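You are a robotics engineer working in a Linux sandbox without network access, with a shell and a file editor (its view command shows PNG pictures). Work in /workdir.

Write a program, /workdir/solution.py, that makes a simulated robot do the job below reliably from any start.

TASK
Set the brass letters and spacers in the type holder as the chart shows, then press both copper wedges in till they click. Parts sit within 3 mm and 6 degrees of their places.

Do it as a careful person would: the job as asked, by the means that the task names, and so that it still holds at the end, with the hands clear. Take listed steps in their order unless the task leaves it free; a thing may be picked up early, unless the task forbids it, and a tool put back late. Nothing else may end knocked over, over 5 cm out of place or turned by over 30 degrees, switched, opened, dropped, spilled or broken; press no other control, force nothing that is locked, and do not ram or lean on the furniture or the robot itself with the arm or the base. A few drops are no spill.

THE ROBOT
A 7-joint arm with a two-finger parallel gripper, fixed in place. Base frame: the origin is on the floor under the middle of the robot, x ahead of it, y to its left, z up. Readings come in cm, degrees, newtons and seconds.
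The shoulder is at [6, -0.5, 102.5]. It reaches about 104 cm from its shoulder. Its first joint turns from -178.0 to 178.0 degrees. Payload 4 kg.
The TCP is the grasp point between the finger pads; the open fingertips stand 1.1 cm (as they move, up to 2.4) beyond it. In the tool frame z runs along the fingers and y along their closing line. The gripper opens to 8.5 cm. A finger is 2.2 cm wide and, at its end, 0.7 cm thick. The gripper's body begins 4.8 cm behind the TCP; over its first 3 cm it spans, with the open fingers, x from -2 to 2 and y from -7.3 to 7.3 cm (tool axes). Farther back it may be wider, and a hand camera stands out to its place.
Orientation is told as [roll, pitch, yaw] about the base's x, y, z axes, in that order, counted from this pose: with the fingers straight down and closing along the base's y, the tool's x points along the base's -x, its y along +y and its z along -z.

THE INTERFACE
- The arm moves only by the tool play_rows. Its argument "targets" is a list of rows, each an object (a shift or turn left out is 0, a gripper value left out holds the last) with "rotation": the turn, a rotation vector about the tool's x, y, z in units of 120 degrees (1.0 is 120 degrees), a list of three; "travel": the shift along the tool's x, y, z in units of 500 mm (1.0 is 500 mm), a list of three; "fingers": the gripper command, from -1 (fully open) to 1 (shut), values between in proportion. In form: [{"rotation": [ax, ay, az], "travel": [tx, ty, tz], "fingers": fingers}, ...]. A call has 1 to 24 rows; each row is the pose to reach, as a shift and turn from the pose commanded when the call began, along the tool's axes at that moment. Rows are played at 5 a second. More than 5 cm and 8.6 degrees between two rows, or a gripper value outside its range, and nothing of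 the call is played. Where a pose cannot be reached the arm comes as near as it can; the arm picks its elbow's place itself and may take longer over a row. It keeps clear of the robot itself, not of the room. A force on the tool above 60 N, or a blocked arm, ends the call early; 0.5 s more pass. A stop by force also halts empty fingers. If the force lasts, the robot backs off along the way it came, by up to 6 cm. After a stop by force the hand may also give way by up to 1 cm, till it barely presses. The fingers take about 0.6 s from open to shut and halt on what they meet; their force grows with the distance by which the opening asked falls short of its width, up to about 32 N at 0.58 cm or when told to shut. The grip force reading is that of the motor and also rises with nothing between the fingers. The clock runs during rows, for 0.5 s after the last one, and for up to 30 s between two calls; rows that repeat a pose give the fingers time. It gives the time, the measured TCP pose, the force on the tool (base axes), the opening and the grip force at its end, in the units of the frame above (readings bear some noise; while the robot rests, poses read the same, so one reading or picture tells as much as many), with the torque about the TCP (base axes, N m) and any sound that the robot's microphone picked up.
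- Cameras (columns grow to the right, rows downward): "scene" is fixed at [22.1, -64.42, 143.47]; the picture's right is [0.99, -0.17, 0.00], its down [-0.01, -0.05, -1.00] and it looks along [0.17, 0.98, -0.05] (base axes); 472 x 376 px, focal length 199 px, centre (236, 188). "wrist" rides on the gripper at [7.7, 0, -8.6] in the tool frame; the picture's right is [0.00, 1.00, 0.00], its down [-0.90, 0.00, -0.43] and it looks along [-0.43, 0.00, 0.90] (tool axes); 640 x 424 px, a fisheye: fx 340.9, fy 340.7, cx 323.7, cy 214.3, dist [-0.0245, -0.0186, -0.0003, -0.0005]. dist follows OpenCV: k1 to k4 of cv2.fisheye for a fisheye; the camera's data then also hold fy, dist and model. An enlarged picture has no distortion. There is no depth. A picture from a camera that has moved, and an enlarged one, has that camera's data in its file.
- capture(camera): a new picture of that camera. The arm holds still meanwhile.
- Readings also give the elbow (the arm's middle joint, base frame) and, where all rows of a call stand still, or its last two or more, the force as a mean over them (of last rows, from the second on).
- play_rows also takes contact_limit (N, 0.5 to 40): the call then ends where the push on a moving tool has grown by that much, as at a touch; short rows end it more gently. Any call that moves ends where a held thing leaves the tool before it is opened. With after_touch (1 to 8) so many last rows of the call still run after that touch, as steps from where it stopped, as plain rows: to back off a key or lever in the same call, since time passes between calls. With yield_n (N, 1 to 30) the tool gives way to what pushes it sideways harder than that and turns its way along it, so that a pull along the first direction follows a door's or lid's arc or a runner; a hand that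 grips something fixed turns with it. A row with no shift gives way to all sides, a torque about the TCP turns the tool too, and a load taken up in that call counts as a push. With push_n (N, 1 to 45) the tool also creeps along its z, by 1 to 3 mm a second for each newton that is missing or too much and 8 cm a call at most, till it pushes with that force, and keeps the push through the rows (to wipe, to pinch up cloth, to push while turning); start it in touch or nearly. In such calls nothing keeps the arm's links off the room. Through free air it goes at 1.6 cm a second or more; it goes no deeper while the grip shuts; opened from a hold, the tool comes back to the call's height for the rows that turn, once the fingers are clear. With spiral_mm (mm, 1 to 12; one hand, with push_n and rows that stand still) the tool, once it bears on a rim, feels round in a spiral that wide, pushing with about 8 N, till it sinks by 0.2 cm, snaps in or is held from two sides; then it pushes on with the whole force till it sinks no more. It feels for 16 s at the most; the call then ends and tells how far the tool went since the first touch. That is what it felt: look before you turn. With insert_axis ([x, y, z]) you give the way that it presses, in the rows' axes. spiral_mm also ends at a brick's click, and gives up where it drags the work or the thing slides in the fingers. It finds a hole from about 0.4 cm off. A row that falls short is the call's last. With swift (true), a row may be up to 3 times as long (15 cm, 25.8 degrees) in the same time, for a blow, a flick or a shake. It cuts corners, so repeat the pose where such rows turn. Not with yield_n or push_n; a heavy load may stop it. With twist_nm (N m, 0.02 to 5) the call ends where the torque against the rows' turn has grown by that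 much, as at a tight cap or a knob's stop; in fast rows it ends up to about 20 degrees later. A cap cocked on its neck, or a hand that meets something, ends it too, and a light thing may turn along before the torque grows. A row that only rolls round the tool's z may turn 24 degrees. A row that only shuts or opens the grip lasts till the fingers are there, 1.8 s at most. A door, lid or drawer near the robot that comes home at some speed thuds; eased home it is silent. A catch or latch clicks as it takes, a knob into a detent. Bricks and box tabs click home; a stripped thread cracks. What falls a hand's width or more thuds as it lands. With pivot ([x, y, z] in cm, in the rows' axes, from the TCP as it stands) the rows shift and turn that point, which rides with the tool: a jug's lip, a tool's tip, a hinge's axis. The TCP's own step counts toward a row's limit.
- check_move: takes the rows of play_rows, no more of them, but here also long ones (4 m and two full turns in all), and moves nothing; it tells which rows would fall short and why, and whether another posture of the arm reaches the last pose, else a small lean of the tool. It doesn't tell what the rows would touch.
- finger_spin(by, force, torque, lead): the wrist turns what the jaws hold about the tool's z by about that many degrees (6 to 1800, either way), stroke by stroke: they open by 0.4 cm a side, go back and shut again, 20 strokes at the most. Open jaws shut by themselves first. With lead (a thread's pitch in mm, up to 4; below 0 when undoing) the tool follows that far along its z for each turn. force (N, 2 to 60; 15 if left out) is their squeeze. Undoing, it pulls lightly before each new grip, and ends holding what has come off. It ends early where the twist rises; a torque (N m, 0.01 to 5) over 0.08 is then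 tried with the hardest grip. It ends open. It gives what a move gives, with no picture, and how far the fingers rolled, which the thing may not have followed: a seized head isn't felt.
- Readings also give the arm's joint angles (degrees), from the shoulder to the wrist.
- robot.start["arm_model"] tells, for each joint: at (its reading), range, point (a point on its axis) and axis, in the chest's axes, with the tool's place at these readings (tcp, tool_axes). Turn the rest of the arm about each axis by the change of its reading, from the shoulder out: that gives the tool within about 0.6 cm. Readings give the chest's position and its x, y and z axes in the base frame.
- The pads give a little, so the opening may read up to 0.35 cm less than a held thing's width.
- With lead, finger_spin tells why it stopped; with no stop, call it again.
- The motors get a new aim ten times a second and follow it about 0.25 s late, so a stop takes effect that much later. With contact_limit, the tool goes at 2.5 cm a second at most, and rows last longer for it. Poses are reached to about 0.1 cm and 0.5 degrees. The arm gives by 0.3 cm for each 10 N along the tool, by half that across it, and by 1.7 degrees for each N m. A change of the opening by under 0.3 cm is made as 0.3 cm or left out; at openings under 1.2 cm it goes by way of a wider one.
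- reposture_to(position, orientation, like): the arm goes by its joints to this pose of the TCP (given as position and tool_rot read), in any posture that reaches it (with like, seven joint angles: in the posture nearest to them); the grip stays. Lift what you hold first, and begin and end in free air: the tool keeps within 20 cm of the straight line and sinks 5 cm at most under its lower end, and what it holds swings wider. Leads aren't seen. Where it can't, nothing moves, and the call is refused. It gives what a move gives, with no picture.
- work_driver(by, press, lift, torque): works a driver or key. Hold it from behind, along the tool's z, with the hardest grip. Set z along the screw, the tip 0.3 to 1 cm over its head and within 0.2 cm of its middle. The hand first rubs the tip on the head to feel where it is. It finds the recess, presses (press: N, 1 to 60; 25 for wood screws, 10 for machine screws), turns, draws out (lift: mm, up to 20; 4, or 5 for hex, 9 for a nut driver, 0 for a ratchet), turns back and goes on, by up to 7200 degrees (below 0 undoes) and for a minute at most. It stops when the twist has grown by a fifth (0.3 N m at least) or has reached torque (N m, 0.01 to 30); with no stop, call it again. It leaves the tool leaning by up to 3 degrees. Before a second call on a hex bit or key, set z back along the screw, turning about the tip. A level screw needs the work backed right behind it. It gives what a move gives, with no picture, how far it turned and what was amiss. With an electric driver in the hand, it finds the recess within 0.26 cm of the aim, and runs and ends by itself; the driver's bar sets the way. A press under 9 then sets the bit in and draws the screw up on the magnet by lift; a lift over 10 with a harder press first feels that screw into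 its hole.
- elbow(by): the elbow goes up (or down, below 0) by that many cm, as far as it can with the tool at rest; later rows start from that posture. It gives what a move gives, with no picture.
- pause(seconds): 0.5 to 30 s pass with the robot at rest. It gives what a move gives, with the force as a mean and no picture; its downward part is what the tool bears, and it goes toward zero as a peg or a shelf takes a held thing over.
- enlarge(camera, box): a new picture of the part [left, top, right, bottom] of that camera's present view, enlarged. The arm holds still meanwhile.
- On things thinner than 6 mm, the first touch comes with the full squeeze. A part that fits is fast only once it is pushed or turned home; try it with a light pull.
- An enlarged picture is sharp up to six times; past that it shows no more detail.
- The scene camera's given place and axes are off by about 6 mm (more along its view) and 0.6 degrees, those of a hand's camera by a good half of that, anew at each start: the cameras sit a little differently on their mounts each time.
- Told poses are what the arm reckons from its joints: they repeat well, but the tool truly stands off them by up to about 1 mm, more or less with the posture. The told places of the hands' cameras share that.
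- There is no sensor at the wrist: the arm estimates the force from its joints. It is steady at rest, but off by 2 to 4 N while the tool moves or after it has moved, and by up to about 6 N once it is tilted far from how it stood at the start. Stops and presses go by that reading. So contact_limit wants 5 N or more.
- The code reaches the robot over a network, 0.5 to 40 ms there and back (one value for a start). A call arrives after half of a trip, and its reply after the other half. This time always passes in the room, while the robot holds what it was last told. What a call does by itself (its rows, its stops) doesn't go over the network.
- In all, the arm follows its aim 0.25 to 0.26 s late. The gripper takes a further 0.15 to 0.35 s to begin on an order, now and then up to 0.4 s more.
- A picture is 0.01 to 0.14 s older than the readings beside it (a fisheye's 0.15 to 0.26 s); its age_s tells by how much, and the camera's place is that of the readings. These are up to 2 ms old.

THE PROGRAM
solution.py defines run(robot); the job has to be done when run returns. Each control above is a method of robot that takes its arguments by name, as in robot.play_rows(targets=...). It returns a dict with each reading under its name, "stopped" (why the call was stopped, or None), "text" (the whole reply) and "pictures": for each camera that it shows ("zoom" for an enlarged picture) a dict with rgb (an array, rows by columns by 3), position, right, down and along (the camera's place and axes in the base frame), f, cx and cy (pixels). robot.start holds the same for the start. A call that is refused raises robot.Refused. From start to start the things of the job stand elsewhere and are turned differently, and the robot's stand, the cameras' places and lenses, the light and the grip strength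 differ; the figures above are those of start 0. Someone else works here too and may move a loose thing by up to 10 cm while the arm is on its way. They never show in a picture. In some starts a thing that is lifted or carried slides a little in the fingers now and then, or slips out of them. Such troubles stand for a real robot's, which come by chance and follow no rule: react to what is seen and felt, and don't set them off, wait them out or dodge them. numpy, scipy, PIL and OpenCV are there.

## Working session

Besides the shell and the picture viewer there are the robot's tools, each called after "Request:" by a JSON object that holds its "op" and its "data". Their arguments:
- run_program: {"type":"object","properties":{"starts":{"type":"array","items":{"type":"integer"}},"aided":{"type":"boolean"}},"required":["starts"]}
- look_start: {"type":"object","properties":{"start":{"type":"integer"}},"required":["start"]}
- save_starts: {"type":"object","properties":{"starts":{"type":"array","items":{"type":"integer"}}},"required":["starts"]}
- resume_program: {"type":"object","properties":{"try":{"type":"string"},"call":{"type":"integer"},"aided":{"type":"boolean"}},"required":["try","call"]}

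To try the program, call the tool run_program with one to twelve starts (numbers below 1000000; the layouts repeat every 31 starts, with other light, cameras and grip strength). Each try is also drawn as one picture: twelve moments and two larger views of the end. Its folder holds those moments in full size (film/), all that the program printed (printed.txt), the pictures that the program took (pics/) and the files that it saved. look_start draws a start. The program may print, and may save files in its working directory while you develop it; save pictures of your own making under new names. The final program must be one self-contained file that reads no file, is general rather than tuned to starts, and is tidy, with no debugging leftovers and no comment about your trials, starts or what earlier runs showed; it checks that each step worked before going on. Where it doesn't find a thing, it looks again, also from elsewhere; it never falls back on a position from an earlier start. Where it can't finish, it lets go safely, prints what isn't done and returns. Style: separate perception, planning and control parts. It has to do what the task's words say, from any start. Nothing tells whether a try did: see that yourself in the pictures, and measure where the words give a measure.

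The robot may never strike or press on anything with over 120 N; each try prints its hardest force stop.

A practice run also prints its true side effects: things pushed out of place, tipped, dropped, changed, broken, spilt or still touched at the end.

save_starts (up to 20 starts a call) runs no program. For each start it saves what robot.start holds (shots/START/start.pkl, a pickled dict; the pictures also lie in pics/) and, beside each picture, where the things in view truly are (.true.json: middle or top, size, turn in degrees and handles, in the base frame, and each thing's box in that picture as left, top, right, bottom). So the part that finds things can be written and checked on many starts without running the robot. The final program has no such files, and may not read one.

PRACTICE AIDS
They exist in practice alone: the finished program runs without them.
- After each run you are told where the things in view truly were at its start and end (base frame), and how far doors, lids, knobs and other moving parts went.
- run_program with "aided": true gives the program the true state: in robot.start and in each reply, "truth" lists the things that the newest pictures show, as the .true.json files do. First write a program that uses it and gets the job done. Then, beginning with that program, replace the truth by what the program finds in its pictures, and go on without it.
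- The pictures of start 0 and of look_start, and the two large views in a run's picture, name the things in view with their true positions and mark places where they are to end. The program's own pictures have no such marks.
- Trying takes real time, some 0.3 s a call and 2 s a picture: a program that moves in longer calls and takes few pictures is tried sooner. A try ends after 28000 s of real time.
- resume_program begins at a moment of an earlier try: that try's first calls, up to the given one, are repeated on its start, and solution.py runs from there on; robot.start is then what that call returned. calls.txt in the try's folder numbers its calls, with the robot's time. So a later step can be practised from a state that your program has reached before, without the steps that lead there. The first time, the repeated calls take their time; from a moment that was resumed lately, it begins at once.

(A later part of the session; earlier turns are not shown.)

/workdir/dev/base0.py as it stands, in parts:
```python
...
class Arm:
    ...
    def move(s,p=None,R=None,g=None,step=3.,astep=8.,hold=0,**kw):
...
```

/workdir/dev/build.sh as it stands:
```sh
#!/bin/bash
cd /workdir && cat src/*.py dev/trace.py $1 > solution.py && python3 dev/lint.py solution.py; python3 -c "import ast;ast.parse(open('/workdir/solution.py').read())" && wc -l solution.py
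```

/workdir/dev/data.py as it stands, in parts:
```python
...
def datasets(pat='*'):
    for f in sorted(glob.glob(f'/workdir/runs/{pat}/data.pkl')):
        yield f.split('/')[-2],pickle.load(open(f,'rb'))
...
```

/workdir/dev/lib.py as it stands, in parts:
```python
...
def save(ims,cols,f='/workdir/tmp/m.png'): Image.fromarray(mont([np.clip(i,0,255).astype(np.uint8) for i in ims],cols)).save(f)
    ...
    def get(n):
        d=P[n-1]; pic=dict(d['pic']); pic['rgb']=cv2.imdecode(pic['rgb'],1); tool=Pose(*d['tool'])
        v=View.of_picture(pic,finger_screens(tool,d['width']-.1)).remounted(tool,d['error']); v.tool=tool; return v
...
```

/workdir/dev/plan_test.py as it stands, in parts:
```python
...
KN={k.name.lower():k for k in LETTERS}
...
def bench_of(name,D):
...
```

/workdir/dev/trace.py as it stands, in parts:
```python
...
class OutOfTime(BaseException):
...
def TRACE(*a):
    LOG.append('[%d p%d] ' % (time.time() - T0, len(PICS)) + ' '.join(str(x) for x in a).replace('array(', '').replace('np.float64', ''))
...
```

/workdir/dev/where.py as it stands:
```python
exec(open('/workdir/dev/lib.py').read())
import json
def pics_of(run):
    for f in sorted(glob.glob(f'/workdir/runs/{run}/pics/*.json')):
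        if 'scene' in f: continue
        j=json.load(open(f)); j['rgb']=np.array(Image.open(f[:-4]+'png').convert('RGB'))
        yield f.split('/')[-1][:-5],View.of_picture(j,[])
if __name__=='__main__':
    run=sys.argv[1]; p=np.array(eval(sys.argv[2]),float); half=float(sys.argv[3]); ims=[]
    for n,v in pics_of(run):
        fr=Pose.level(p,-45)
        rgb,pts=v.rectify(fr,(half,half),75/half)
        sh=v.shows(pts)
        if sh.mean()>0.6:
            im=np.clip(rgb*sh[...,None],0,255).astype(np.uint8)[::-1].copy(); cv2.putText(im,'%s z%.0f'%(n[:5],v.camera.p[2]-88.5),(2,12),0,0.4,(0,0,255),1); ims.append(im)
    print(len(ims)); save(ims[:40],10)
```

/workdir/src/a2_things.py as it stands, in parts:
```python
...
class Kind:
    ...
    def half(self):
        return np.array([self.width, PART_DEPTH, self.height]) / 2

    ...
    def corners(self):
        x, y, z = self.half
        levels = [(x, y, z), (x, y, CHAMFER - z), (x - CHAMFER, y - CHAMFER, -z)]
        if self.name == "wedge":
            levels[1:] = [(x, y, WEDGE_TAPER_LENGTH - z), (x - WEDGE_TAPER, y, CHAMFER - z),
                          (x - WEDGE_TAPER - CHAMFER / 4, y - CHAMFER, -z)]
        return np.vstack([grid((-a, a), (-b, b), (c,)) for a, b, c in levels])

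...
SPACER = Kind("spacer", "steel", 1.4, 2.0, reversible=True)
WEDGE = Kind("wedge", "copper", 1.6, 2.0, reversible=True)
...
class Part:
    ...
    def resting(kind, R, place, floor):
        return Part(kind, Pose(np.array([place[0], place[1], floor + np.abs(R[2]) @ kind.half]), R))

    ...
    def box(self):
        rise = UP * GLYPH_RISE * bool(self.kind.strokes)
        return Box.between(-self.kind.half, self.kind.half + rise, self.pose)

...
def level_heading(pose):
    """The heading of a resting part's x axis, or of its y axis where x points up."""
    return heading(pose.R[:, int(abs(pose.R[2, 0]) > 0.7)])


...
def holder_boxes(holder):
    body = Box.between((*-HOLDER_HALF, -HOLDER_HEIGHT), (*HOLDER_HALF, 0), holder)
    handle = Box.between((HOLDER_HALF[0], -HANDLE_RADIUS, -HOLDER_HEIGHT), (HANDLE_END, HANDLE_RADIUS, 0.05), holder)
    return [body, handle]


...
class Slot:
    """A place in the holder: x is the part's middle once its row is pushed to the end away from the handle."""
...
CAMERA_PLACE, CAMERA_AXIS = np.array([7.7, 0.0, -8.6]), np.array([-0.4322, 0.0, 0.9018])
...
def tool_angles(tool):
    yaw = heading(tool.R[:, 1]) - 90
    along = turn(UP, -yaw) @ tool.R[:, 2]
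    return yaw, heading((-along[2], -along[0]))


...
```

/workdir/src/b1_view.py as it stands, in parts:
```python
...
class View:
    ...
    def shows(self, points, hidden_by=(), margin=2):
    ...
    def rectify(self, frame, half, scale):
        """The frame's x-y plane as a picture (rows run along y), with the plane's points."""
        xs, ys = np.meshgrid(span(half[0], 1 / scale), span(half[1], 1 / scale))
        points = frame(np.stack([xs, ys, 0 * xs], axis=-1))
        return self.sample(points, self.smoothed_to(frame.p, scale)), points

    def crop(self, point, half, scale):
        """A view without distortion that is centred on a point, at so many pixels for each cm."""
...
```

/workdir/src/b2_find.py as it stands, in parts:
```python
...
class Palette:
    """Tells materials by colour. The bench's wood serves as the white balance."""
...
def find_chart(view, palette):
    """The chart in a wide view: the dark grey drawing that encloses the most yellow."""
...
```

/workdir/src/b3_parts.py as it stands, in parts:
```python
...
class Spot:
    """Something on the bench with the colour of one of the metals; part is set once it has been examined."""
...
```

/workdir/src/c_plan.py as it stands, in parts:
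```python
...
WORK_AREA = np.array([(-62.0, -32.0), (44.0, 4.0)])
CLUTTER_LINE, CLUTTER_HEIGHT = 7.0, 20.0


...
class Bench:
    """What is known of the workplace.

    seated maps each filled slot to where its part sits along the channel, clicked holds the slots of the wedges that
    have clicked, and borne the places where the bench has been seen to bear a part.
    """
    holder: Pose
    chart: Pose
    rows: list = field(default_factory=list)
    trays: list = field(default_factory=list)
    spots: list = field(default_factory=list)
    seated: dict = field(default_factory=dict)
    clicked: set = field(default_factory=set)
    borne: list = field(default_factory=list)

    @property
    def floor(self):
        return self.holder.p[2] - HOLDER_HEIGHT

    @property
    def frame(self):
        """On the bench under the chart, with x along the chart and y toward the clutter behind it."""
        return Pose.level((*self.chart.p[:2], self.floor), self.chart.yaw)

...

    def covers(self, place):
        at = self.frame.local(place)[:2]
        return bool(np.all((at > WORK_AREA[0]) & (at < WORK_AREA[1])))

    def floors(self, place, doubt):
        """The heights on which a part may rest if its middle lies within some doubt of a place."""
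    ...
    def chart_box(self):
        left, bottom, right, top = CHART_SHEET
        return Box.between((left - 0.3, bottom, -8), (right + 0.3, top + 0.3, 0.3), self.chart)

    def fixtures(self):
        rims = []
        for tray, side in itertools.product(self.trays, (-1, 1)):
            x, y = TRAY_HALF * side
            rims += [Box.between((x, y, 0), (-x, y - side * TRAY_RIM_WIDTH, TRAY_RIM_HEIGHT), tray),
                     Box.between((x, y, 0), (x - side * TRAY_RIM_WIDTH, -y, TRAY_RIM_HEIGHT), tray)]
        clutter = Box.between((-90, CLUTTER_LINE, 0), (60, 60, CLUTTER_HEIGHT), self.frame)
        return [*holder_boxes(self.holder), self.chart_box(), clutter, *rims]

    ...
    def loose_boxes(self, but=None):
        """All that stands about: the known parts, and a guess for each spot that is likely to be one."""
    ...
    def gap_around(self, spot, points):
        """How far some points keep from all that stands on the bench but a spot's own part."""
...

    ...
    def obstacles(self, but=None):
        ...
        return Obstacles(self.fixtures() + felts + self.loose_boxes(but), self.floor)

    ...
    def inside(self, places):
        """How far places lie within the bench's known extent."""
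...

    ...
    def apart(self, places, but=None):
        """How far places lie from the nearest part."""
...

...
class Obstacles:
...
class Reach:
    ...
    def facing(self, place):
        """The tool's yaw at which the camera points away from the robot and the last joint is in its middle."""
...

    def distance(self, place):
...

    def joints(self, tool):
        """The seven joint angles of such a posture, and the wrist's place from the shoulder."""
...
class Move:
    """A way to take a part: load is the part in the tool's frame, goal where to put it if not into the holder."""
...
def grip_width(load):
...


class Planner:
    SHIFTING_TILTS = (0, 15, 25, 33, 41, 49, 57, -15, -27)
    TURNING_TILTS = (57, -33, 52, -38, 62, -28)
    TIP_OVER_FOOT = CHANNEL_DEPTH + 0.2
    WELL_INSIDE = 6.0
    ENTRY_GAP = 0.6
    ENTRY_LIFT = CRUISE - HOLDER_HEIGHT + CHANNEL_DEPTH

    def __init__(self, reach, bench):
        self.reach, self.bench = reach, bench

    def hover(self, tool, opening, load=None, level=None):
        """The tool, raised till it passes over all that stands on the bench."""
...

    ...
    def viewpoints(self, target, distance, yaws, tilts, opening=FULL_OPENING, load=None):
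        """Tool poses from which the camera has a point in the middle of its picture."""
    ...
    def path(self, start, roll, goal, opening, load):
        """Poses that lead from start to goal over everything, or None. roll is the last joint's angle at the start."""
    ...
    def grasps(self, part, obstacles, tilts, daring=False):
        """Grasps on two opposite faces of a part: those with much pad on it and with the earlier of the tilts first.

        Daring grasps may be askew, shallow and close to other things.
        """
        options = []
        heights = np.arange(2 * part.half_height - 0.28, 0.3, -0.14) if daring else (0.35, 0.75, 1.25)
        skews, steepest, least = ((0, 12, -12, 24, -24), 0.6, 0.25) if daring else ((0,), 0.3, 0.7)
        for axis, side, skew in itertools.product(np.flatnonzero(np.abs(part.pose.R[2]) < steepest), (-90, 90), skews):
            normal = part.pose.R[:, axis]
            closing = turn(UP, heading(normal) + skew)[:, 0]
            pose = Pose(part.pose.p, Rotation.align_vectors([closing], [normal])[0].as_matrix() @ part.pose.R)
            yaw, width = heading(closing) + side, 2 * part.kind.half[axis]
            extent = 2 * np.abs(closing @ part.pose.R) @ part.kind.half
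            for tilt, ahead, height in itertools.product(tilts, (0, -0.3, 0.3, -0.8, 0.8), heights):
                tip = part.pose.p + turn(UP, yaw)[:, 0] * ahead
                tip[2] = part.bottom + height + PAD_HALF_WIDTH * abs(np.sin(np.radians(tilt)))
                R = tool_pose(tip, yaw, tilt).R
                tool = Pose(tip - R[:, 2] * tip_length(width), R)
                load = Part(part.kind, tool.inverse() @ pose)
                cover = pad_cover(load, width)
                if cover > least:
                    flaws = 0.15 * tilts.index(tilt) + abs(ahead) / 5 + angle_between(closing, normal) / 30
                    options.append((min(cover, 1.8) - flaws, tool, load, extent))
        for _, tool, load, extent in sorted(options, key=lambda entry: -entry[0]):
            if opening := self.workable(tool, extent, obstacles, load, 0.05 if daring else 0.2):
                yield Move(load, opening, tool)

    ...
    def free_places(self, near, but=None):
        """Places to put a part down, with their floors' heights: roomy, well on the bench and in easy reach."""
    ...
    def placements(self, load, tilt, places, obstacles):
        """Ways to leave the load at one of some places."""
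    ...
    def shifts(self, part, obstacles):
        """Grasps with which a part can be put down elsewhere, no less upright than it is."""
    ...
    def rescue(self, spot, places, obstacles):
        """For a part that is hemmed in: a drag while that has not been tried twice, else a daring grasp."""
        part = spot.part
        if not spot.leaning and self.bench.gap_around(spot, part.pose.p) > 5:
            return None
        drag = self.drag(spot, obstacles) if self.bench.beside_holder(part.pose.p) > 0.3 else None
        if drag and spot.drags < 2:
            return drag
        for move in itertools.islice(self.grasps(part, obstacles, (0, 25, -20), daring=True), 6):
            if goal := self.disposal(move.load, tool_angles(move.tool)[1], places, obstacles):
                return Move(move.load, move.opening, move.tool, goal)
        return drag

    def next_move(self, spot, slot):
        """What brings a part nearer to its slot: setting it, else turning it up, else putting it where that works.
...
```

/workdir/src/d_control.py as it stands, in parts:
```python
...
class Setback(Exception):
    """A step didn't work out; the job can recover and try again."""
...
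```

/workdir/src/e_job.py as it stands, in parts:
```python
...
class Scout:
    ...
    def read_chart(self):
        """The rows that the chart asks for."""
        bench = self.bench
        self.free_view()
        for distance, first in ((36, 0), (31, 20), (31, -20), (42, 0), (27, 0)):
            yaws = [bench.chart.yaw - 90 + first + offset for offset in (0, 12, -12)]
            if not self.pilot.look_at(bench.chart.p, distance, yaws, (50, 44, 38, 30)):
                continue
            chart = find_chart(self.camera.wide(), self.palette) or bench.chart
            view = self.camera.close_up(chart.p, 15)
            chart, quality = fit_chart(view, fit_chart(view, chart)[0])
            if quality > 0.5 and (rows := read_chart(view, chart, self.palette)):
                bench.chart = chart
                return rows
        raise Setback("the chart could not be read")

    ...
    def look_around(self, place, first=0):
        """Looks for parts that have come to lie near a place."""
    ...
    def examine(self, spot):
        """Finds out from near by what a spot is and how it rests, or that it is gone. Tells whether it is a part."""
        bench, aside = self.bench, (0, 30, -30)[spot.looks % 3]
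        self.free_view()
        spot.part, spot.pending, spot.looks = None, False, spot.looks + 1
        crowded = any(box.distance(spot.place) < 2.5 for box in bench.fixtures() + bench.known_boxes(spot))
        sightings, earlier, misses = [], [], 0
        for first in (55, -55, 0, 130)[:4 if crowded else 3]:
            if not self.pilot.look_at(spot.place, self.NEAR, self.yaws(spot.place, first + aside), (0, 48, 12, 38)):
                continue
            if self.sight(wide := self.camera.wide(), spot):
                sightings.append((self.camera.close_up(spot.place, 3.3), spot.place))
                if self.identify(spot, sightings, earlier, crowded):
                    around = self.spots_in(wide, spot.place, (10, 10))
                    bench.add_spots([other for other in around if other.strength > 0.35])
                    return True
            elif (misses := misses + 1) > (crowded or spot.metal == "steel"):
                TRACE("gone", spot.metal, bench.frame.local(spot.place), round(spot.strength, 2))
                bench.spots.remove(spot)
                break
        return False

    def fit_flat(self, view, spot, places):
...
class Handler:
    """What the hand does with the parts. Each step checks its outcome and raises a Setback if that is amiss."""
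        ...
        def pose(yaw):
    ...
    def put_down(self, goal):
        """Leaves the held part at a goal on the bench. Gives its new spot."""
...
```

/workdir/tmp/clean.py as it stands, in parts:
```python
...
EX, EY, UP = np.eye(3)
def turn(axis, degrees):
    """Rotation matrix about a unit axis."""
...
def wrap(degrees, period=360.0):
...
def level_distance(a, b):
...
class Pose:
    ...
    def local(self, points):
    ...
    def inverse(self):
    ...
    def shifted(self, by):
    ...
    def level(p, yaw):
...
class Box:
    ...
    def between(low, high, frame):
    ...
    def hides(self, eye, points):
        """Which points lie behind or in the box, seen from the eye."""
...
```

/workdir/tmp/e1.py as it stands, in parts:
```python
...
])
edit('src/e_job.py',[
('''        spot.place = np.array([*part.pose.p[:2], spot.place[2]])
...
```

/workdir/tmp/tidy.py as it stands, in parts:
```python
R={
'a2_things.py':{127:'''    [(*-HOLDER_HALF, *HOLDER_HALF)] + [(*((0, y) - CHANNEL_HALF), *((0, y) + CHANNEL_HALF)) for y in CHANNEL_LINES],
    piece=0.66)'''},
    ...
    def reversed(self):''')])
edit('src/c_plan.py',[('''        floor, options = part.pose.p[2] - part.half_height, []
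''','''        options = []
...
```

```bash
cd /workdir && cat > dev/back.py <<'EOF'
src=open('/workdir/dev/where.py').read().split("if __name__")[0]; exec(src)
ims=[]
for run in sys.argv[1:]:
    V=[]
    for n,v in pics_of(run):
        if int(n[:3])>60: break
        if 'wrist' in n and int(n[:3])>0 and v.camera.p[2]>118: V.append(v)
    pal=Palette(V[0]); ch=find_chart(V[0],pal); F=Pose.level((*ch.p[:2],88.5),ch.yaw)
    fr=Pose.level(F((-9,12,0)),ch.yaw); s=7
    best=None
    for v in V:
        rgb,pts=v.rectify(fr,(55,15),s); sh=v.shows(pts); d=v.camera.p-pts; w=sh*d[...,2]/np.linalg.norm(d,axis=-1)
        if best is None: best=w; out=rgb*sh[...,None]
        else: m=w>best; out[m]=rgb[m]; best=np.maximum(best,w)
    im=np.clip(out,0,255).astype(np.uint8)[::-1].copy()
    for y,c in ((4,(0,255,0)),(7,(255,0,0)),(11,(0,0,255))): r=int((27-y)*s); im[r,::3]=c
    for x in range(-60,45,10): cv2.putText(im,str(x),(int((x+64)*s),im.shape[0]-3),0,0.35,(0,0,255),1)
    ims.append(im)
save(ims,2)
EOF
python3 dev/back.py 027_start30 027_start310 027_start313 027_start315 027_start317 027_start323 027_start331 027_start337
```

```text
(no output)
```

View /workdir/tmp/m.png

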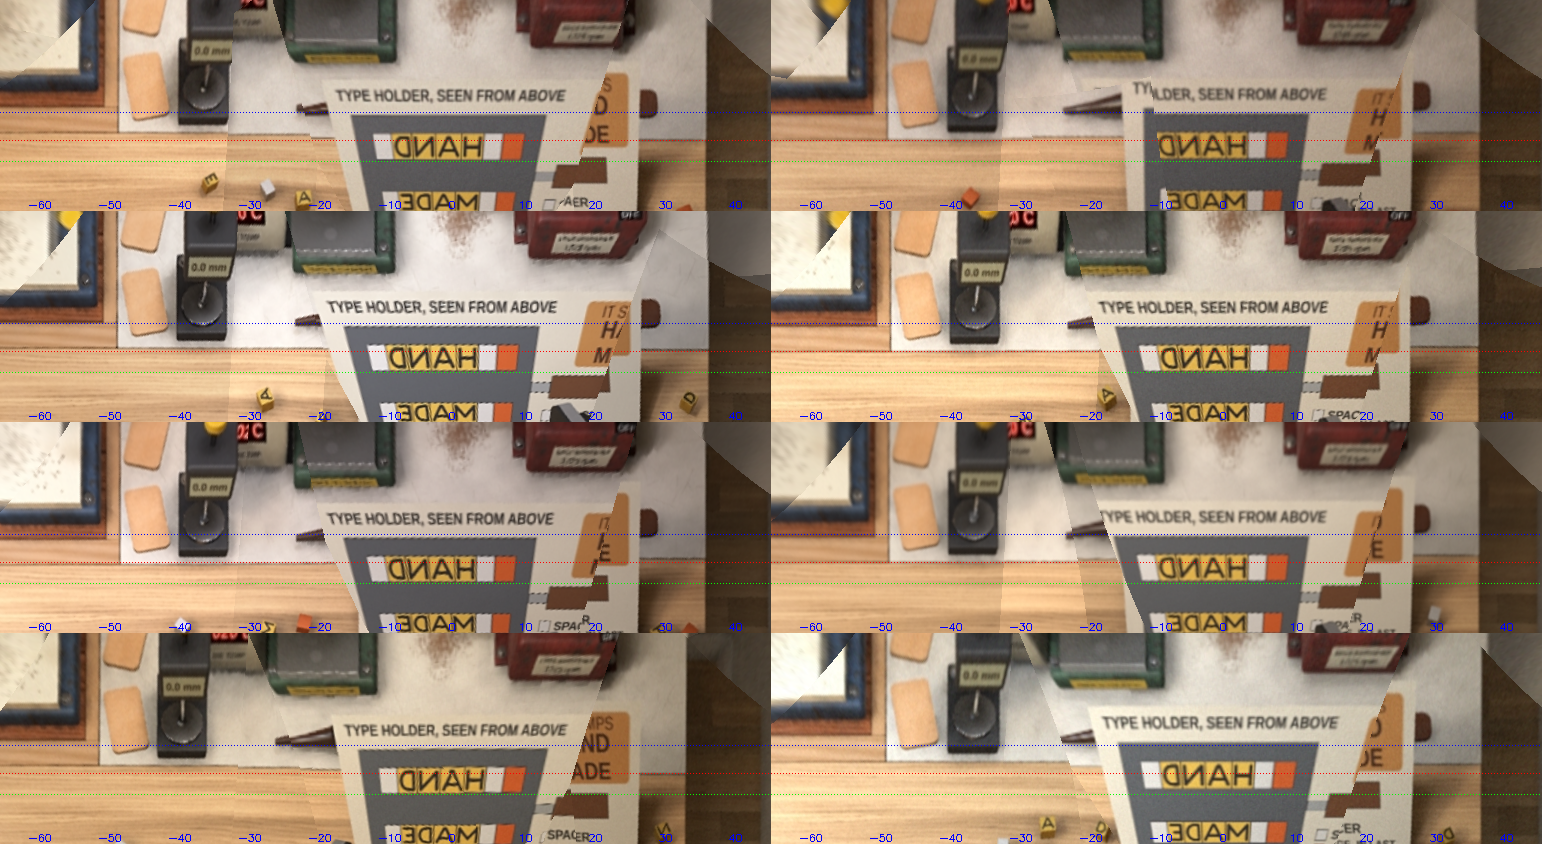

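```bash
cd /workdir && cat > dev/back2.py <<'EOF'
src=open('/workdir/dev/where.py').read().split("if __name__")[0]; exec(src)
ims=[]
run=sys.argv[1]; V=[(n,v) for n,v in pics_of(run) if 'wrist' in n and int(n[:3])>0]
pal=Palette(V[0][1]); ch=find_chart(V[0][1],pal); F=Pose.level((*ch.p[:2],88.5),ch.yaw); print(F.p,F.yaw)
fr=Pose(F((-35.3,14,9)),np.stack([F.R[:,1],UP,F.R[:,0]],1)); s=10; L=[]
for n,v in V:
    rgb,pts=v.rectify(fr,(12,11),s); sh=v.shows(pts); d=F.local(v.camera.p)-(-35,14,8); side=abs(d[0])/np.linalg.norm(d)
    if sh.mean()>.75: L.append((side,n,rgb*sh[...,None]))
for side,n,rgb in sorted(L,key=lambda e:-e[0])[:12]:
    im=np.clip(rgb,0,255).astype(np.uint8)[::-1].copy()
    for y in (7,11,15): im[::3,int((y-2)*s)]=(255,0,0)
    for z in (0,5,10,15): im[int((20-z)*s),::3]=(0,255,0)
    cv2.putText(im,'%s %.2f'%(n[:3],side),(2,12),0,.4,(0,0,255),1); ims.append(im)
save(ims,6)
EOF
python3 dev/back2.py 027_start337
```

```text
[54.16 40.05 88.5 ] -44.79802866546632
```

View /workdir/tmp/m.png

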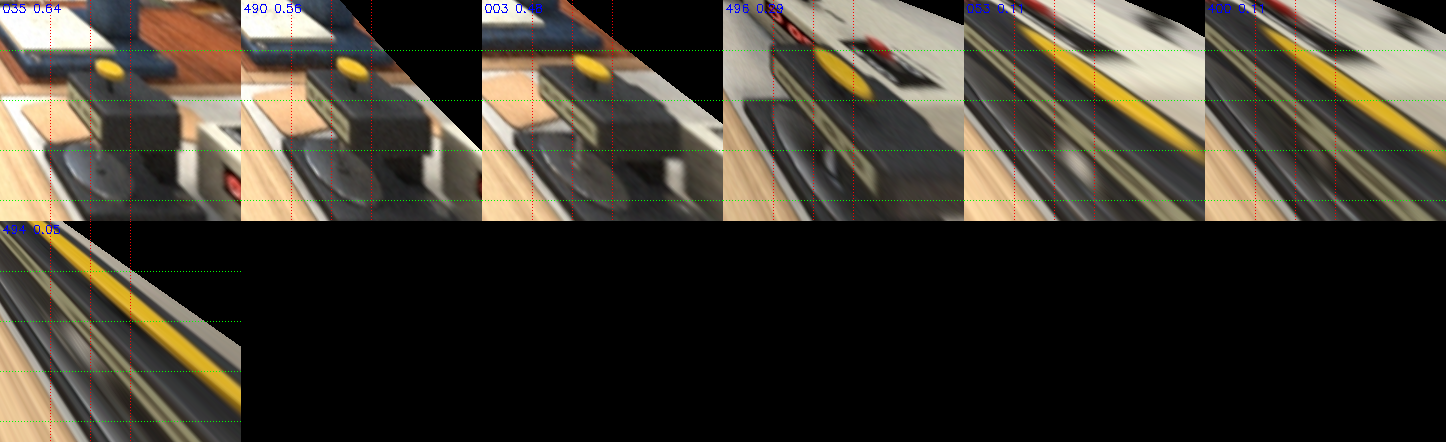

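```bash
cd /workdir && cp -r src tmp/src_v5 && cat > dev/moved_test.py <<'EOF'
src=open('/workdir/dev/plan_test.py').read().split("if __name__")[0]; exec(src)
part_no,parts,mode=int(sys.argv[1]),int(sys.argv[2]),sys.argv[3]
for i,(name,D) in enumerate(datasets()):
    if i%parts!=part_no: continue
    rng=np.random.default_rng(i)
    b=bench_of(name,D); pl=Planner(reach,b)
    S=[s for s in b.spots if s.part.kind.name not in 'LO']
    start=next(pl.viewpoints(b.holder.p,20,[reach.facing(b.holder.p)],(0,50)))
    for trial in range(int(sys.argv[4])):
        for _ in range(3000):
            s=S[rng.integers(len(S))]; orig,op=s.part,s.place
            way=turn(UP,rng.uniform(0,360))[:,0]*rng.uniform(3,10)
            part=Part(orig.kind,Pose(orig.pose.p+way,turn(UP,rng.uniform(-30,30))@orig.pose.R)); at=b.frame.local(part.pose.p)
            c=part.box.corners(); c[:,2]=c[:,2].min()+.2
            fl=b.floors(part.pose.p,1e-6)[0]
            boxes=[x for x in b.fixtures() if x.half[0]<50]+b.loose_boxes(s)
            if abs(fl-orig.bottom)>.1 or at[1]<-26.6 or at[0]>36 or (-14.5<at[0]<28.5 and at[1]>-7): continue
            if at[1]>7 and -41<at[0]<-31 or at[1]>9: continue
            if mode=='back' and at[1]<0: continue
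            if min(x.distance(c).min() for x in boxes)>0.3 and min(x.distance(c.mean(0)) for x in boxes)>1.2: break
        else: continue
        s.part=part; s.place=op+way; b.borne.append(s.place); seq=''; slot=Slot(orig.kind,0,-2.1525); t0=time.time()
        nv=0
        for first in (55,-55,0):
            vps=pl.viewpoints(s.place,20,[reach.facing(s.place)+first+o for o in (0,25,-25,50,-50,80,-80)],(0,48,12,38))
            vp=next((vp for vp in itertools.islice(vps,3) if pl.path(start,reach.joints(start)[0][6],vp,8.5,None)),None)
            seq+='-' if vp is None else 'h' if b.chart_box().hides(vp(CAMERA_PLACE),c[None]).any() else 'v'
        seq+=' '
        for n in range(7):
            m=pl.next_move(s,slot)
            if m is None: seq+='X'; break
            if pl.path(start,reach.joints(start)[0][6],pl.hover(m.tool,getattr(m,'opening',0.0)),getattr(m,'opening',0.0),None) is None: seq+='!'
            if isinstance(m,Drag):
                seq+='d'; s.drags+=1; s.part=Part(orig.kind,s.part.pose.shifted(m.way)); s.place=s.place+m.way; continue
            if not m.goal: seq+='I'; break
            seq+='f' if round(m.goal.pose.R[2,2])!=round(s.part.pose.R[2,2]) else 'm'; s.part=m.goal; s.place=m.goal.pose.p
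        print('%s %s%s at %.1f %.1f yaw %.0f dist %.0f : %s (%.0fs)'%(name[-7:],orig.kind.name[0],' ' if orig.upright else '_',at[0],at[1],wrap(level_heading(part.pose)+45,90),reach.distance(part.pose.p),seq,time.time()-t0),flush=True)
        s.part,s.place,s.drags=orig,op,0; b.borne.pop()
EOF
nproc; export OMP_NUM_THREADS=1 OPENBLAS_NUM_THREADS=1; for k in 0 1; do timeout 550 python3 dev/moved_test.py $k 2 back 10 > tmp/mv_back$k.txt 2>&1 & timeout 550 python3 dev/moved_test.py $k 2 any 25 > tmp/mv_any$k.txt 2>&1 & done; wait; cat tmp/mv_back?.txt | wc -l; cat tmp/mv_back?.txt | grep -c 'X\|!';  cat tmp/mv_any?.txt | wc -l; cat tmp/mv_any?.txt | grep 'X\|!\|: [-h][-h]\|: h'
```

```text
2
120
42
300
start33 D  at 30.4 3.7 yaw 38 dist 84 : vvv X (2s)
start33 D  at 28.8 -1.0 yaw 1 dist 79 : vhv X (3s)
start36 A  at -16.0 4.2 yaw -28 dist 79 : vvv X (4s)
start36 E  at -21.9 2.8 yaw 37 dist 80 : vvv X (3s)
start36 E  at -27.9 5.8 yaw -36 dist 85 : vvv X (3s)
start36 A  at -17.5 5.4 yaw 43 dist 81 : vvv X (3s)
start31 w_ at -39.5 4.5 yaw -32 dist 81 : vvv X (2s)
start35 s  at 30.4 6.1 yaw -9 dist 67 : vvv X (8s)
start39 E  at -14.8 5.8 yaw -19 dist 69 : vvv X (4s)
start41 M  at -21.2 7.1 yaw 17 dist 80 : vvv X (2s)
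start41 s  at 34.8 6.8 yaw -16 dist 79 : vvv X (2s)
start41 M  at -20.4 1.9 yaw 37 dist 75 : vvv X (0s)
start41 D  at -14.9 -3.9 yaw -15 dist 68 : hvv dI (1s)
start41 M  at -25.5 4.0 yaw 33 dist 79 : vvv X (2s)
start34 A  at -32.9 5.3 yaw 25 dist 86 : vvv X (3s)
start34 A  at -19.2 3.7 yaw 14 dist 80 : vvv X (3s)
start38 w_ at -23.4 6.6 yaw 14 dist 72 : vvv X (3s)
start32 D  at -22.3 8.1 yaw 34 dist 82 : vvv X (3s)
start32 s  at 34.0 3.4 yaw -25 dist 75 : vvv X (4s)
start37 A  at -29.3 6.4 yaw -43 dist 74 : vvv X (5s)
start37 M  at -18.2 6.4 yaw -18 dist 71 : vvv X (6s)
start37 A  at -28.4 6.9 yaw 44 dist 74 : vvv X (4s)
```

```bash
cd /workdir && python3 - <<'EOF'
import re
p='src/c_plan.py'; s=open(p).read()
s=s.replace('''CLUTTER_LINE, CLUTTER_HEIGHT = 7.0, 20.0
''','''# The equipment behind the work area keeps under these steps, each a line in the bench's frame and a height.
CLUTTER_STEPS = ((8.0, 3.3), (10.0, 14.0), (15.0, 45.0))
MOVED_BY = 11.5
''')
s=s.replace('''        clutter = Box.between((-90, CLUTTER_LINE, 0), (60, 60, CLUTTER_HEIGHT), self.frame)
        return [*holder_boxes(self.holder), self.chart_box(), clutter, *rims]''','''        clutter = [Box.between((-90, line, 0), (60, 60, height), self.frame) for line, height in CLUTTER_STEPS]
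        return [*holder_boxes(self.holder), self.chart_box(), *clutter, *rims]''')
open(p,'w').write(s)
EOF
grep -n "CLUTTER" src/*.py; export OMP_NUM_THREADS=1 OPENBLAS_NUM_THREADS=1; for k in 0 1; do timeout 550 python3 dev/moved_test.py $k 2 back 10 > tmp/mv_back$k.txt 2>&1 &  done; wait; cat tmp/mv_back?.txt | wc -l; cat tmp/mv_back?.txt | grep 'X\|!\|: [-h][-h]\|: h'
```

```text
src/c_plan.py:10:CLUTTER_STEPS = ((8.0, 3.3), (10.0, 14.0), (15.0, 45.0))
src/c_plan.py:72:        clutter = [Box.between((-90, line, 0), (60, 60, height), self.frame) for line, height in CLUTTER_STEPS]
120
start33 D  at 30.4 3.7 yaw 38 dist 84 : vvv X (1s)
start33 D  at 33.0 2.5 yaw -23 dist 84 : vvv X (0s)
start33 D  at 29.0 3.8 yaw -12 dist 84 : vvv X (1s)
start33 D  at 33.9 1.2 yaw -39 dist 84 : vvv X (0s)
start36 A  at -16.0 4.2 yaw -28 dist 79 : vvv X (2s)
start36 A  at -17.5 5.4 yaw 43 dist 81 : vvv X (2s)
start36 A  at -20.5 7.4 yaw -44 dist 84 : vvv X (1s)
start35 s  at 30.4 6.1 yaw -9 dist 67 : vvv X (4s)
start39 E  at -14.8 5.8 yaw -19 dist 69 : vvv X (3s)
start41 M  at -21.2 7.1 yaw 17 dist 80 : vvv X (2s)
start41 s  at 34.8 6.8 yaw -16 dist 79 : vvv X (1s)
start41 M  at -20.4 1.9 yaw 37 dist 75 : vvv X (0s)
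start38 w_ at 34.2 2.0 yaw -25 dist 74 : vvv X (0s)
start32 D  at -22.3 8.1 yaw 34 dist 82 : vvv X (2s)
start32 s  at 33.3 2.2 yaw -21 dist 74 : vvv X (0s)
start32 D  at -20.9 2.7 yaw 30 dist 76 : vvv X (0s)
start37 A  at -28.4 6.9 yaw 44 dist 74 : vvv X (3s)
start37 A  at -26.5 8.0 yaw -28 dist 75 : vvv X (3s)
start42 M  at -31.7 0.1 yaw 35 dist 82 : vvv X (1s)
```

```bash
cd /workdir && python3 -c "
from PIL import Image
import glob
W=Image.new('RGB',(1500,500))
for i,f in enumerate(['runs/027_start337/pics/000_scene.png','runs/027_start313/pics/000_scene.png','start0/pics/000_scene.png']):
    im=Image.open(f).convert('RGB'); im.thumbnail((500,500)); W.paste(im,(i*500,0))
W.crop((0,0,1500,400)).save('tmp/m2.png')
"; grep -h -A3 "no longer where" runs/02*/log.txt | cut -c1-190 | head -40
```

```text
[602 p115] SETBACK a part is no longer where it was
[613 p117] exam1 brass 0.81 [-11.68 -19.14   1.4 ] 0.58
[647 p119]   tumbled H [24.92 49.54 90.85] [ 0.73 -0.68 -0.01] 0.81
[647 p119] exam brass 0.81 [-11.68 -18.54   1.4 ] ('H', [24.92, 49.54, 90.85]), (-0.0), -132) 0.81 True
--
[1508 p220] SETBACK a part is no longer where it was
[1513 p222] gone copper [  2.88 -24.54   1.4 ] 0.77
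[1513 p222] move wedge [34.61 33.89 89.3 ] open 3.4 [-127.  -33.] ([40.96, 44.65, 89.5 ]), [-38.,  57.]))
[1517 p223] track wedge 0.71 0.66
--
[718 p139] SETBACK a part is no longer where it was
[730 p141] exam1 brass 0.75 [-18.61 -15.76   1.4 ] 0.73
[768 p143]   tumbled E [29.85 56.32 89.56] [-0.77 -0.64  0.01] 0.8
[768 p143] exam brass 0.75 [-18.61 -15.76   1.4 ] ('E', [29.85, 56.32, 89.56]), (0.0), -46) 0.8 True
--
[196 p54] SETBACK a part is no longer where it was
[199 p55] gone steel [ 29.65 -14.57   1.4 ] 0.66
[202 p56] gone steel [ 37.6 -17.    1.4] 0.23
[205 p57] gone steel [38.51 -9.6   1.4 ] 0.54
--
[527 p90] SETBACK a part is no longer where it was
[534 p91] gone brass [30.13 -3.99  1.4 ] 0.71
[539 p93] exam brass 0.67 [31.33  0.61  1.4 ] ('H', [72.97, 22.53, 89.61]), (1.0), -94) 0.86 False
[539 p93] move H [72.97 22.53 89.61] open 3.4 [-94.  25.] ([58.18, 16.08, 90.11]), [-73.,  25.]))
--
[182 p53] SETBACK a part is no longer where it was
[192 p55] gone steel [ 5.61 -8.55  1.4 ] 0.72
[192 p55] move spacer [53.75 27.31 90.03] open 3.4 [-204.   -0.] None
[195 p56] track spacer 0.89 1.0
--
[812 p117] SETBACK a part is no longer where it was
[819 p119] exam copper 1.0 [-30.44 -17.11   1.4 ] ('wedge', [16.73, 53.31, 89.97]), (1.0), 168) 0.94 False
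[819 p119]   head 0.19
[819 p119] move wedge [16.73 53.31 89.97] open 3.4 [-192.   -0.] None
--
[1181 p199] SETBACK a part is no longer where it was
[1188 p201] exam steel 0.53 [ -3.98 -24.15   1.4 ] ('spacer', [30.91, 29.59, 89.5 ]), (1.0), 86) 0.88 False
[1188 p201]   head 0.31
[1194 p201] no move spacer [30.91 29.59 89.5 ]
--
```

View /workdir/tmp/m2.png

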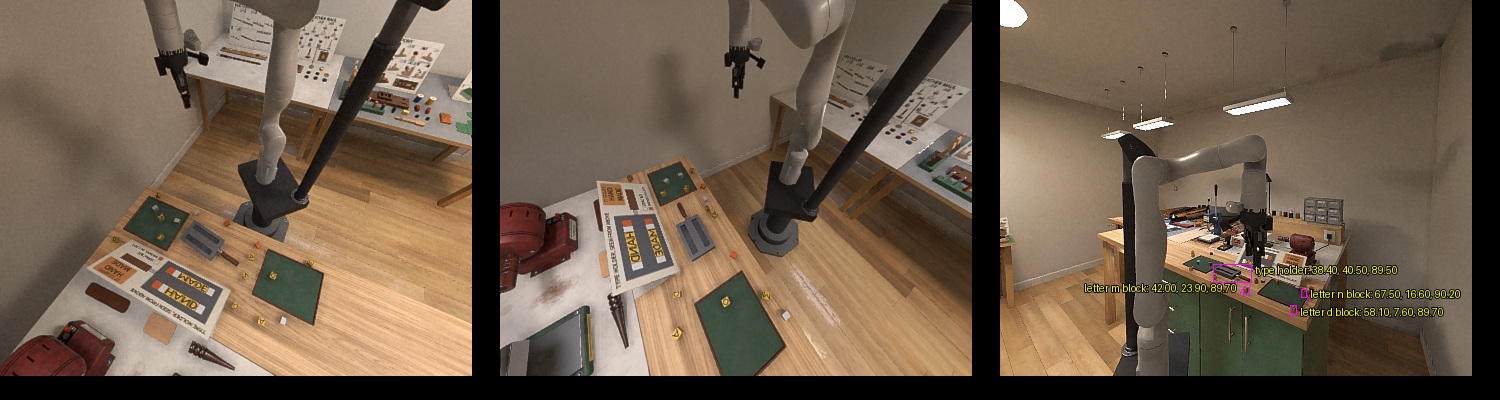

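```bash
cd /workdir && cat > dev/why.py <<'EOF'
src=open('/workdir/dev/plan_test.py').read().split("if __name__")[0]; exec(src)
import re
cases=[l.split() for f in sys.argv[1:] for l in open(f) if 'X' in l]
for name,D in datasets():
    C=[c for c in cases if c[0]==name[-7:]]
    if not C: continue
    b=bench_of(name,D); pl=Planner(reach,b)
    for c in C:
        k={'s':SPACER,'w':WEDGE}.get(c[1][0]) or KN[c[1][0].lower()]; p=b.frame((float(c[3]),float(c[4]),0))
        old=min((s for s in b.spots if s.part.kind is k),key=lambda s:level_distance(s.place,p)); b.spots.remove(old)
        part=Part.resting(k,turn(UP,float(c[6])-45)@(turn(EY,90) if c[1][1:] else np.eye(3)),p,b.floor); s=Spot(p+UP*1.4,k.metal,1,part,pending=False); b.spots.append(s); b.borne.append(s.place)
        ob=b.obstacles(s); G=list(pl.grasps(part,ob,pl.SHIFTING_TILTS)); pls=pl.free_places(p,s)
        none=Obstacles([holder_boxes(b.holder)[0]],b.floor); G0=list(pl.grasps(part,none,pl.SHIFTING_TILTS))
        ang=lambda G:sorted({(round(wrap(tool_angles(m.tool)[0]-reach.facing(p))),round(tool_angles(m.tool)[1])) for m in G})
        npl=[len(list(itertools.islice(pl.placements(m.load,t,pls,ob),18))) for m,t in itertools.islice(pl.shifts(part,ob),3)]
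        print(' '.join(c[:9]),'| grasps',ang(G),'| in reach',ang(G0),'| places',len(pls),npl,type(pl.next_move(s,Slot(k,0,-2.1525))).__name__,flush=True)
        b.spots.remove(s); b.spots.append(old); b.borne.pop()
EOF
export OMP_NUM_THREADS=1 OPENBLAS_NUM_THREADS=1; python3 dev/why.py tmp/mv_back0.txt > tmp/w0.txt & python3 dev/why.py tmp/mv_back1.txt > tmp/w1.txt; wait; cat tmp/w0.txt tmp/w1.txt
```

```text
start33 D at 30.4 3.7 yaw 38 dist 84 | grasps [] | in reach [(-27, 33), (-27, 41), (-27, 49), (-27, 57)] | places 8 [] NoneType
start33 D at 33.0 2.5 yaw -23 dist 84 | grasps [] | in reach [(4, 33), (4, 41)] | places 8 [] NoneType
start33 D at 29.0 3.8 yaw -12 dist 84 | grasps [] | in reach [(12, 33), (12, 41)] | places 8 [] NoneType
start33 D at 33.9 1.2 yaw -39 dist 84 | grasps [] | in reach [(-11, 33), (-11, 41)] | places 8 [] NoneType
start36 A at -16.0 4.2 yaw -28 dist 79 | grasps [] | in reach [(-43, 33), (-43, 41), (-43, 49), (-43, 57), (47, 33), (47, 41), (47, 49), (47, 57)] | places 8 [] NoneType
start36 A at -17.5 5.4 yaw 43 dist 81 | grasps [] | in reach [(-152, -27), (28, 25), (28, 33), (28, 41), (28, 49), (28, 57)] | places 8 [] NoneType
start36 A at -20.5 7.4 yaw -44 dist 84 | grasps [] | in reach [(29, 33), (29, 41), (29, 49), (29, 57)] | places 8 [] NoneType
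start35 s at 30.4 6.1 yaw -9 dist 67 | grasps [] | in reach [(-81, 0), (-81, 15), (-81, 25), (-81, 33), (-81, 41), (-81, 49), (-81, 57), (9, 0), (9, 15), (9, 25), (99, -27), (99, -15), (99, 0)] | places 8 [] NoneType
start39 E at -14.8 5.8 yaw -19 dist 69 | grasps [] | in reach [(-121, -27), (-121, -15), (-31, 15), (-31, 25), (-31, 33), (-31, 41), (-31, 49), (-31, 57), (59, 15), (59, 25), (59, 33), (59, 41), (59, 49), (59, 57), (149, -27), (149, -15)] | places 8 [] NoneType
start41 M at -21.2 7.1 yaw 17 dist 80 | grasps [] | in reach [(-6, 25), (-6, 33)] | places 8 [] NoneType
start41 s at 34.8 6.8 yaw -16 dist 79 | grasps [] | in reach [(3, 25), (3, 33)] | places 8 [] NoneType
start41 M at -20.4 1.9 yaw 37 dist 75 | grasps [] | in reach [(14, 15), (14, 25), (14, 33)] | places 8 [] NoneType
start38 w_ at 34.2 2.0 yaw -25 dist 74 | grasps [] | in reach [(3, 15), (3, 25), (3, 33)] | places 8 [] NoneType
start32 D at -22.3 8.1 yaw 34 dist 82 | grasps [] | in reach [(11, 25), (11, 33), (11, 41)] | places 8 [] NoneType
start32 s at 33.3 2.2 yaw -21 dist 74 | grasps [(-2, 25), (-2, 33)] | in reach [(-2, 15), (-2, 25), (-2, 33)] | places 8 [18, 18] Move
start32 D at -20.9 2.7 yaw 30 dist 76 | grasps [] | in reach [(7, 15), (7, 25), (7, 33)] | places 8 [] NoneType
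start37 A at -28.4 6.9 yaw 44 dist 74 | grasps [] | in reach [(-158, -27), (-68, 41), (-68, 49), (-68, 57), (22, 15), (22, 25), (22, 33), (22, 41), (22, 49), (22, 57)] | places 8 [] NoneType
start37 A at -26.5 8.0 yaw -28 dist 75 | grasps [] | in reach [(-138, -27), (-48, 25), (-48, 33), (-48, 41), (-48, 49), (-48, 57), (42, 25), (42, 33), (42, 41), (42, 49), (42, 57), (132, -27)] | places 8 [] NoneType
start42 M at -31.7 0.1 yaw 35 dist 82 | grasps [] | in reach [(1, 25), (1, 33)] | places 8 [] NoneType
```

```bash
cd /workdir && grep -h -B2 "\] width" runs/0*/log.txt | cut -c1-170 | tail -30; python3 - <<'EOF'
p='src/c_plan.py'; s=open(p).read()
s=s.replace('''        """For a part that is hemmed in: a drag while that has not been tried twice, else a daring grasp."""
        part = spot.part
        if not spot.leaning and self.bench.gap_around(spot, part.pose.p) > 5:
            return None
''','''        """For a part that is hard to get at: a drag while that has not been tried twice, else a daring grasp."""
        part = spot.part
        roomy = not spot.leaning and self.bench.gap_around(spot, part.pose.p) > 5
        if roomy and next(self.shifts(part, obstacles), None):
            return None
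''')
s=s.replace("self.grasps(part, obstacles, (0, 25, -20), daring=True)","self.grasps(part, obstacles, self.DARING_TILTS, daring=True)")
s=s.replace('''    TIP_OVER_FOOT =''','''    DARING_TILTS = (0, 25, -20, 37, 49)
    TIP_OVER_FOOT =''')
s=s.replace("((0, 12, -12, 24, -24), 0.6, 0.25)","((0, 12, -12, 24, -24, 36, -36), 0.6, 0.25)")
open(p,'w').write(s)
EOF
export OMP_NUM_THREADS=1 OPENBLAS_NUM_THREADS=1; for k in 0 1; do timeout 570 python3 dev/moved_test.py $k 2 back 10 > tmp/mv_back$k.txt 2>&1 &  done; wait; cat tmp/mv_back?.txt | wc -l; cat tmp/mv_back?.txt | grep 'X\|!\|: [-h][-h]\|: h\|([0-9][0-9]s'
```

```text
[2983 p884] move E [28.87 34.82 89.6 ] open 4.2 [-158.   25.] ([40.12, 29.9 , 89.35]), [-49.,  25.]))
[2992 p885] track spacer 0.67 1.0
[2998 p885] width 0.0
--
[873 p142] move E [33.35 42.08 89.53] open 3.4 [-31.  57.] ([33.18, 41.93, 89.29]), [-33., -33.]))
[878 p143] track O 0.59 1.0
[885 p143] width 0.0
--
[754 p114] move D [42.27 29.85 89.6 ] open 3.4 [-141.   -0.] None
[757 p115] track D 0.83 0.65 True
[760 p115] width 0.0
--
[1430 p255] move spacer [30.83 30.02 90.2 ] open 3.6 [-94.  -0.] ([42.3 , 29.91, 89.2 ]), [-51., -21.]))
[1434 p256] track spacer 0.58 0.86 True
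[1439 p256] width 0.0
120
start33 D  at 30.4 3.7 yaw 38 dist 84 : vvv X (3s)
start33 D  at 29.0 3.8 yaw -12 dist 84 : vvv X (3s)
start35 s  at 30.4 6.1 yaw -9 dist 67 : vvv mI (10s)
start32 D  at -22.3 8.1 yaw 34 dist 82 : vvv X (3s)
start37 A  at -26.5 8.0 yaw -28 dist 75 : vvv X (5s)
```

```bash
cd /workdir && python3 - <<'EOF'
p='src/c_plan.py'; s=open(p).read()
s=s.replace('''    have clicked, and borne the places where the bench has been seen to bear a part.
''','''    have clicked, borne the places where the bench has been seen to bear a part, and missed those that one has left.
''')
s=s.replace('''    borne: list = field(default_factory=list)
''','''    borne: list = field(default_factory=list)
    missed: list = field(default_factory=list)
''')
s=s.replace('''    def covers(self, place):
        at = self.frame.local(place)[:2]
        return bool(np.all((at > WORK_AREA[0]) & (at < WORK_AREA[1])))
''','''    def in_work_area(self, place, behind=0.0):
        at = self.frame.local(place)[:2]
        return bool(np.all((at > WORK_AREA[0]) & (at < WORK_AREA[1] + (0, behind))))

    def covers(self, place):
        """Whether parts are looked for at a place: in the work area, and behind it near where one went missing."""
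        near_missed = any(level_distance(place, missed) < MOVED_BY for missed in self.missed)
        return self.in_work_area(place, (CLUTTER_STEPS[1][0] - WORK_AREA[1, 1]) * near_missed)
''')
open(p,'w').write(s)
p='src/e_job.py'; s=open(p).read()
s=s.replace('''                bench.spots.remove(spot)
                break
        return False
''','''                self.strike_off(spot)
                break
        return False

    def strike_off(self, spot):
        """Drops a spot that is gone. If it looked like a part, someone may have moved it to a place near by."""
        self.bench.spots.remove(spot)
        if spot.strength > 0.35 and self.bench.in_work_area(spot.place) and self.bench.inside(spot.place) > -1:
            self.bench.missed.append(spot.place)
            self.look_around(spot.place)
''')
open(p,'w').write(s)
EOF
grep -h "\] gone" runs/02[34]*/log.txt | awk '{print $4, $NF}' | awk '{k=$1 ($2>0.35?" strong":" weak"); c[k]++} END{for(k in c) print k,c[k]}'; ls runs/02[34]*/log.txt | wc -l;  grep -h "\] gone" runs/024*/log.txt | cut -c1-100; sed -n 75,80p src/b3_parts.py
```

```text
steel weak 18
steel strong 48
brass strong 4
brass weak 3
12
[130 p44] gone steel [ 38.13 -14.46   1.4 ] 0.81
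[245 p69] gone brass [-14.12 -23.79   1.4 ] 0.72
[703 p136] gone steel [-13.98 -16.12   1.4 ] 0.4
[369 p85] gone steel [ -1.64 -27.9    1.4 ] 0.54
[400 p91] gone steel [  5.03 -27.76   1.4 ] 0.51
[98 p20] gone brass [-41.8 -15.2   1.4] 0.6
[127 p33] gone steel [-25.  -28.4   1.4] 0.72
[132 p35] gone steel [ -9.8 -27.8   1.4] 0.65
[727 p142] gone steel [  8.  -27.8   1.4] 0.28
[346 p82] gone steel [-35.4 -27.4   1.4] 0.27
[442 p94] gone brass [-30.12 -19.46   1.4 ] 0.24
[146 p50] gone steel [ 41.04 -21.54   1.4 ] 0.61
[220 p64] gone steel [ 16.16 -28.09   1.4 ] 0.53
[428 p97] gone steel [ 31.08 -28.33   1.4 ] 0.52
[519 p110] gone steel [ -0.61 -28.19   1.4 ] 0.44
[573 p119] gone steel [ 28.97 -26.97   1.4 ] 0.76
[581 p122] gone steel [ 18.97 -16.97   1.4 ] 1.0
[731 p148] gone steel [ 29.02 -27.     1.4 ] 0.77
[760 p153] gone steel [ 29.06 -26.95   1.4 ] 0.76
    return [Spot(points[at], list(wanted_and_unwanted)[int(np.argmax(blobs[:, at[0], at[1]]))], float(strongest[at]))
            for at in peaks(strongest, 2 * scale, 0.2)]


LEVEL_FREEDOM = np.array([0.15, 0.15, 0.03, 0.5, 0.5, 3])
FULL_FREEDOM = np.array([0.2, 0.2, 0.2, 8, 8, 8])
```

```bash
cd /workdir && python3 - <<'EOF'
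p='src/e_job.py'; s=open(p).read()
s=s.replace('''        self.bench.spots.remove(spot)
        if spot.strength > 0.35 and self.bench.in_work_area(spot.place) and self.bench.inside(spot.place) > -1:
            self.bench.missed.append(spot.place)
            self.look_around(spot.place)
''','''        bench = self.bench
        bench.spots.remove(spot)
        likely = spot.strength > 0.35 and (spot.metal != "steel" or bench.inside(spot.place) > -0.5)
        if likely and all(level_distance(spot.place, missed) > 3 for missed in bench.missed):
            bench.missed.append(spot.place)
            self.look_around(spot.place)
''')
open(p,'w').write(s)
EOF
cat > dev/inject_back.py <<'EOF'

_RNG = np.random.default_rng(int(time.time() * 1000) % 100000)
_LEFT = [4]
_LAST = [None]
_pick = Handler.pick
def pick(self, spot, move, trusting):
    _pick(self, spot, move, trusting)
    b, arm, pl = self.bench, self.arm, self.planner
    TRACE("picked", round(arm.width, 2), round(grip_width(arm.load), 2), "skew", round(wrap(tool_angles(move.tool)[0] - level_heading(spot.part.pose), 90)))
    if _LEFT[0] <= 0 or _LAST[0] == len(b.seated) or not move.goal:
        return
    load = arm.load
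    for _ in range(150):
        x = _RNG.uniform(-45, -15.3) if _RNG.random() < 0.7 else _RNG.uniform(29.7, 32)
        if _RNG.random() < 0.3:
            x = _RNG.uniform(-19, -15.3)
        p = b.frame((x, _RNG.uniform(3.5, 6.3), 0))
        if b.apart(p) < 4:
            continue
        goal = next(pl.placements(load, tool_angles(arm.tool)[1], [(p, b.floor)], b.obstacles()), None)
        if goal and pl.path(arm.tool, arm.joints[6], pl.hover(goal.pose @ load.pose.inverse(), arm.gap, load), arm.gap, load):
            break
    else:
        return
    _LEFT[0] -= 1
    _LAST[0] = len(b.seated)
    new = self.put_down(goal)
    for _ in range(50):
        fake = new.place + b.frame.R @ (_RNG.uniform(-4, 1) * np.sign(-x), -_RNG.uniform(5, 9), 0)
        if b.apart(fake, new) > 3:
            break
    TRACE("INJECT back", load.kind.name, b.frame.local(p), round(pl.reach.distance(p)))
    new.place = fake
    b.borne.append(fake)
    raise Setback("moved on purpose")
Handler.pick = pick
_next = Planner.next_move
def next_move(self, spot, slot):
    if _LEFT[0] > 0 and _LAST[0] != len(self.bench.seated) and slot and not spot.leaning:
        ob = self.bench.obstacles(spot)
        for m in itertools.islice(self.grasps(spot.part, ob, (33, 41, 25)), 3):
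            goal = next(self.placements(m.load, tool_angles(m.tool)[1], self.free_places(spot.part.pose.p, spot), ob), None)
            if goal:
                return Move(m.load, m.opening, m.tool, goal)
    return _next(self, spot, slot)
Planner.next_move = next_move
_set = Handler.set_in
def set_in(self, slot):
    _set(self, slot)
    if _LEFT[0] <= 0:
        raise OutOfTime()
Handler.set_in = set_in
EOF
bash dev/build.sh
```

```text
unused globals []
unknown attrs ['Refused', 'capture', 'enlarge', 'equations', 'fun', 'neighbors', 'play_rows', 'reposture_to', 'simplices', 'start', 'time', 'write']
unused attrs []
2580 solution.py
```

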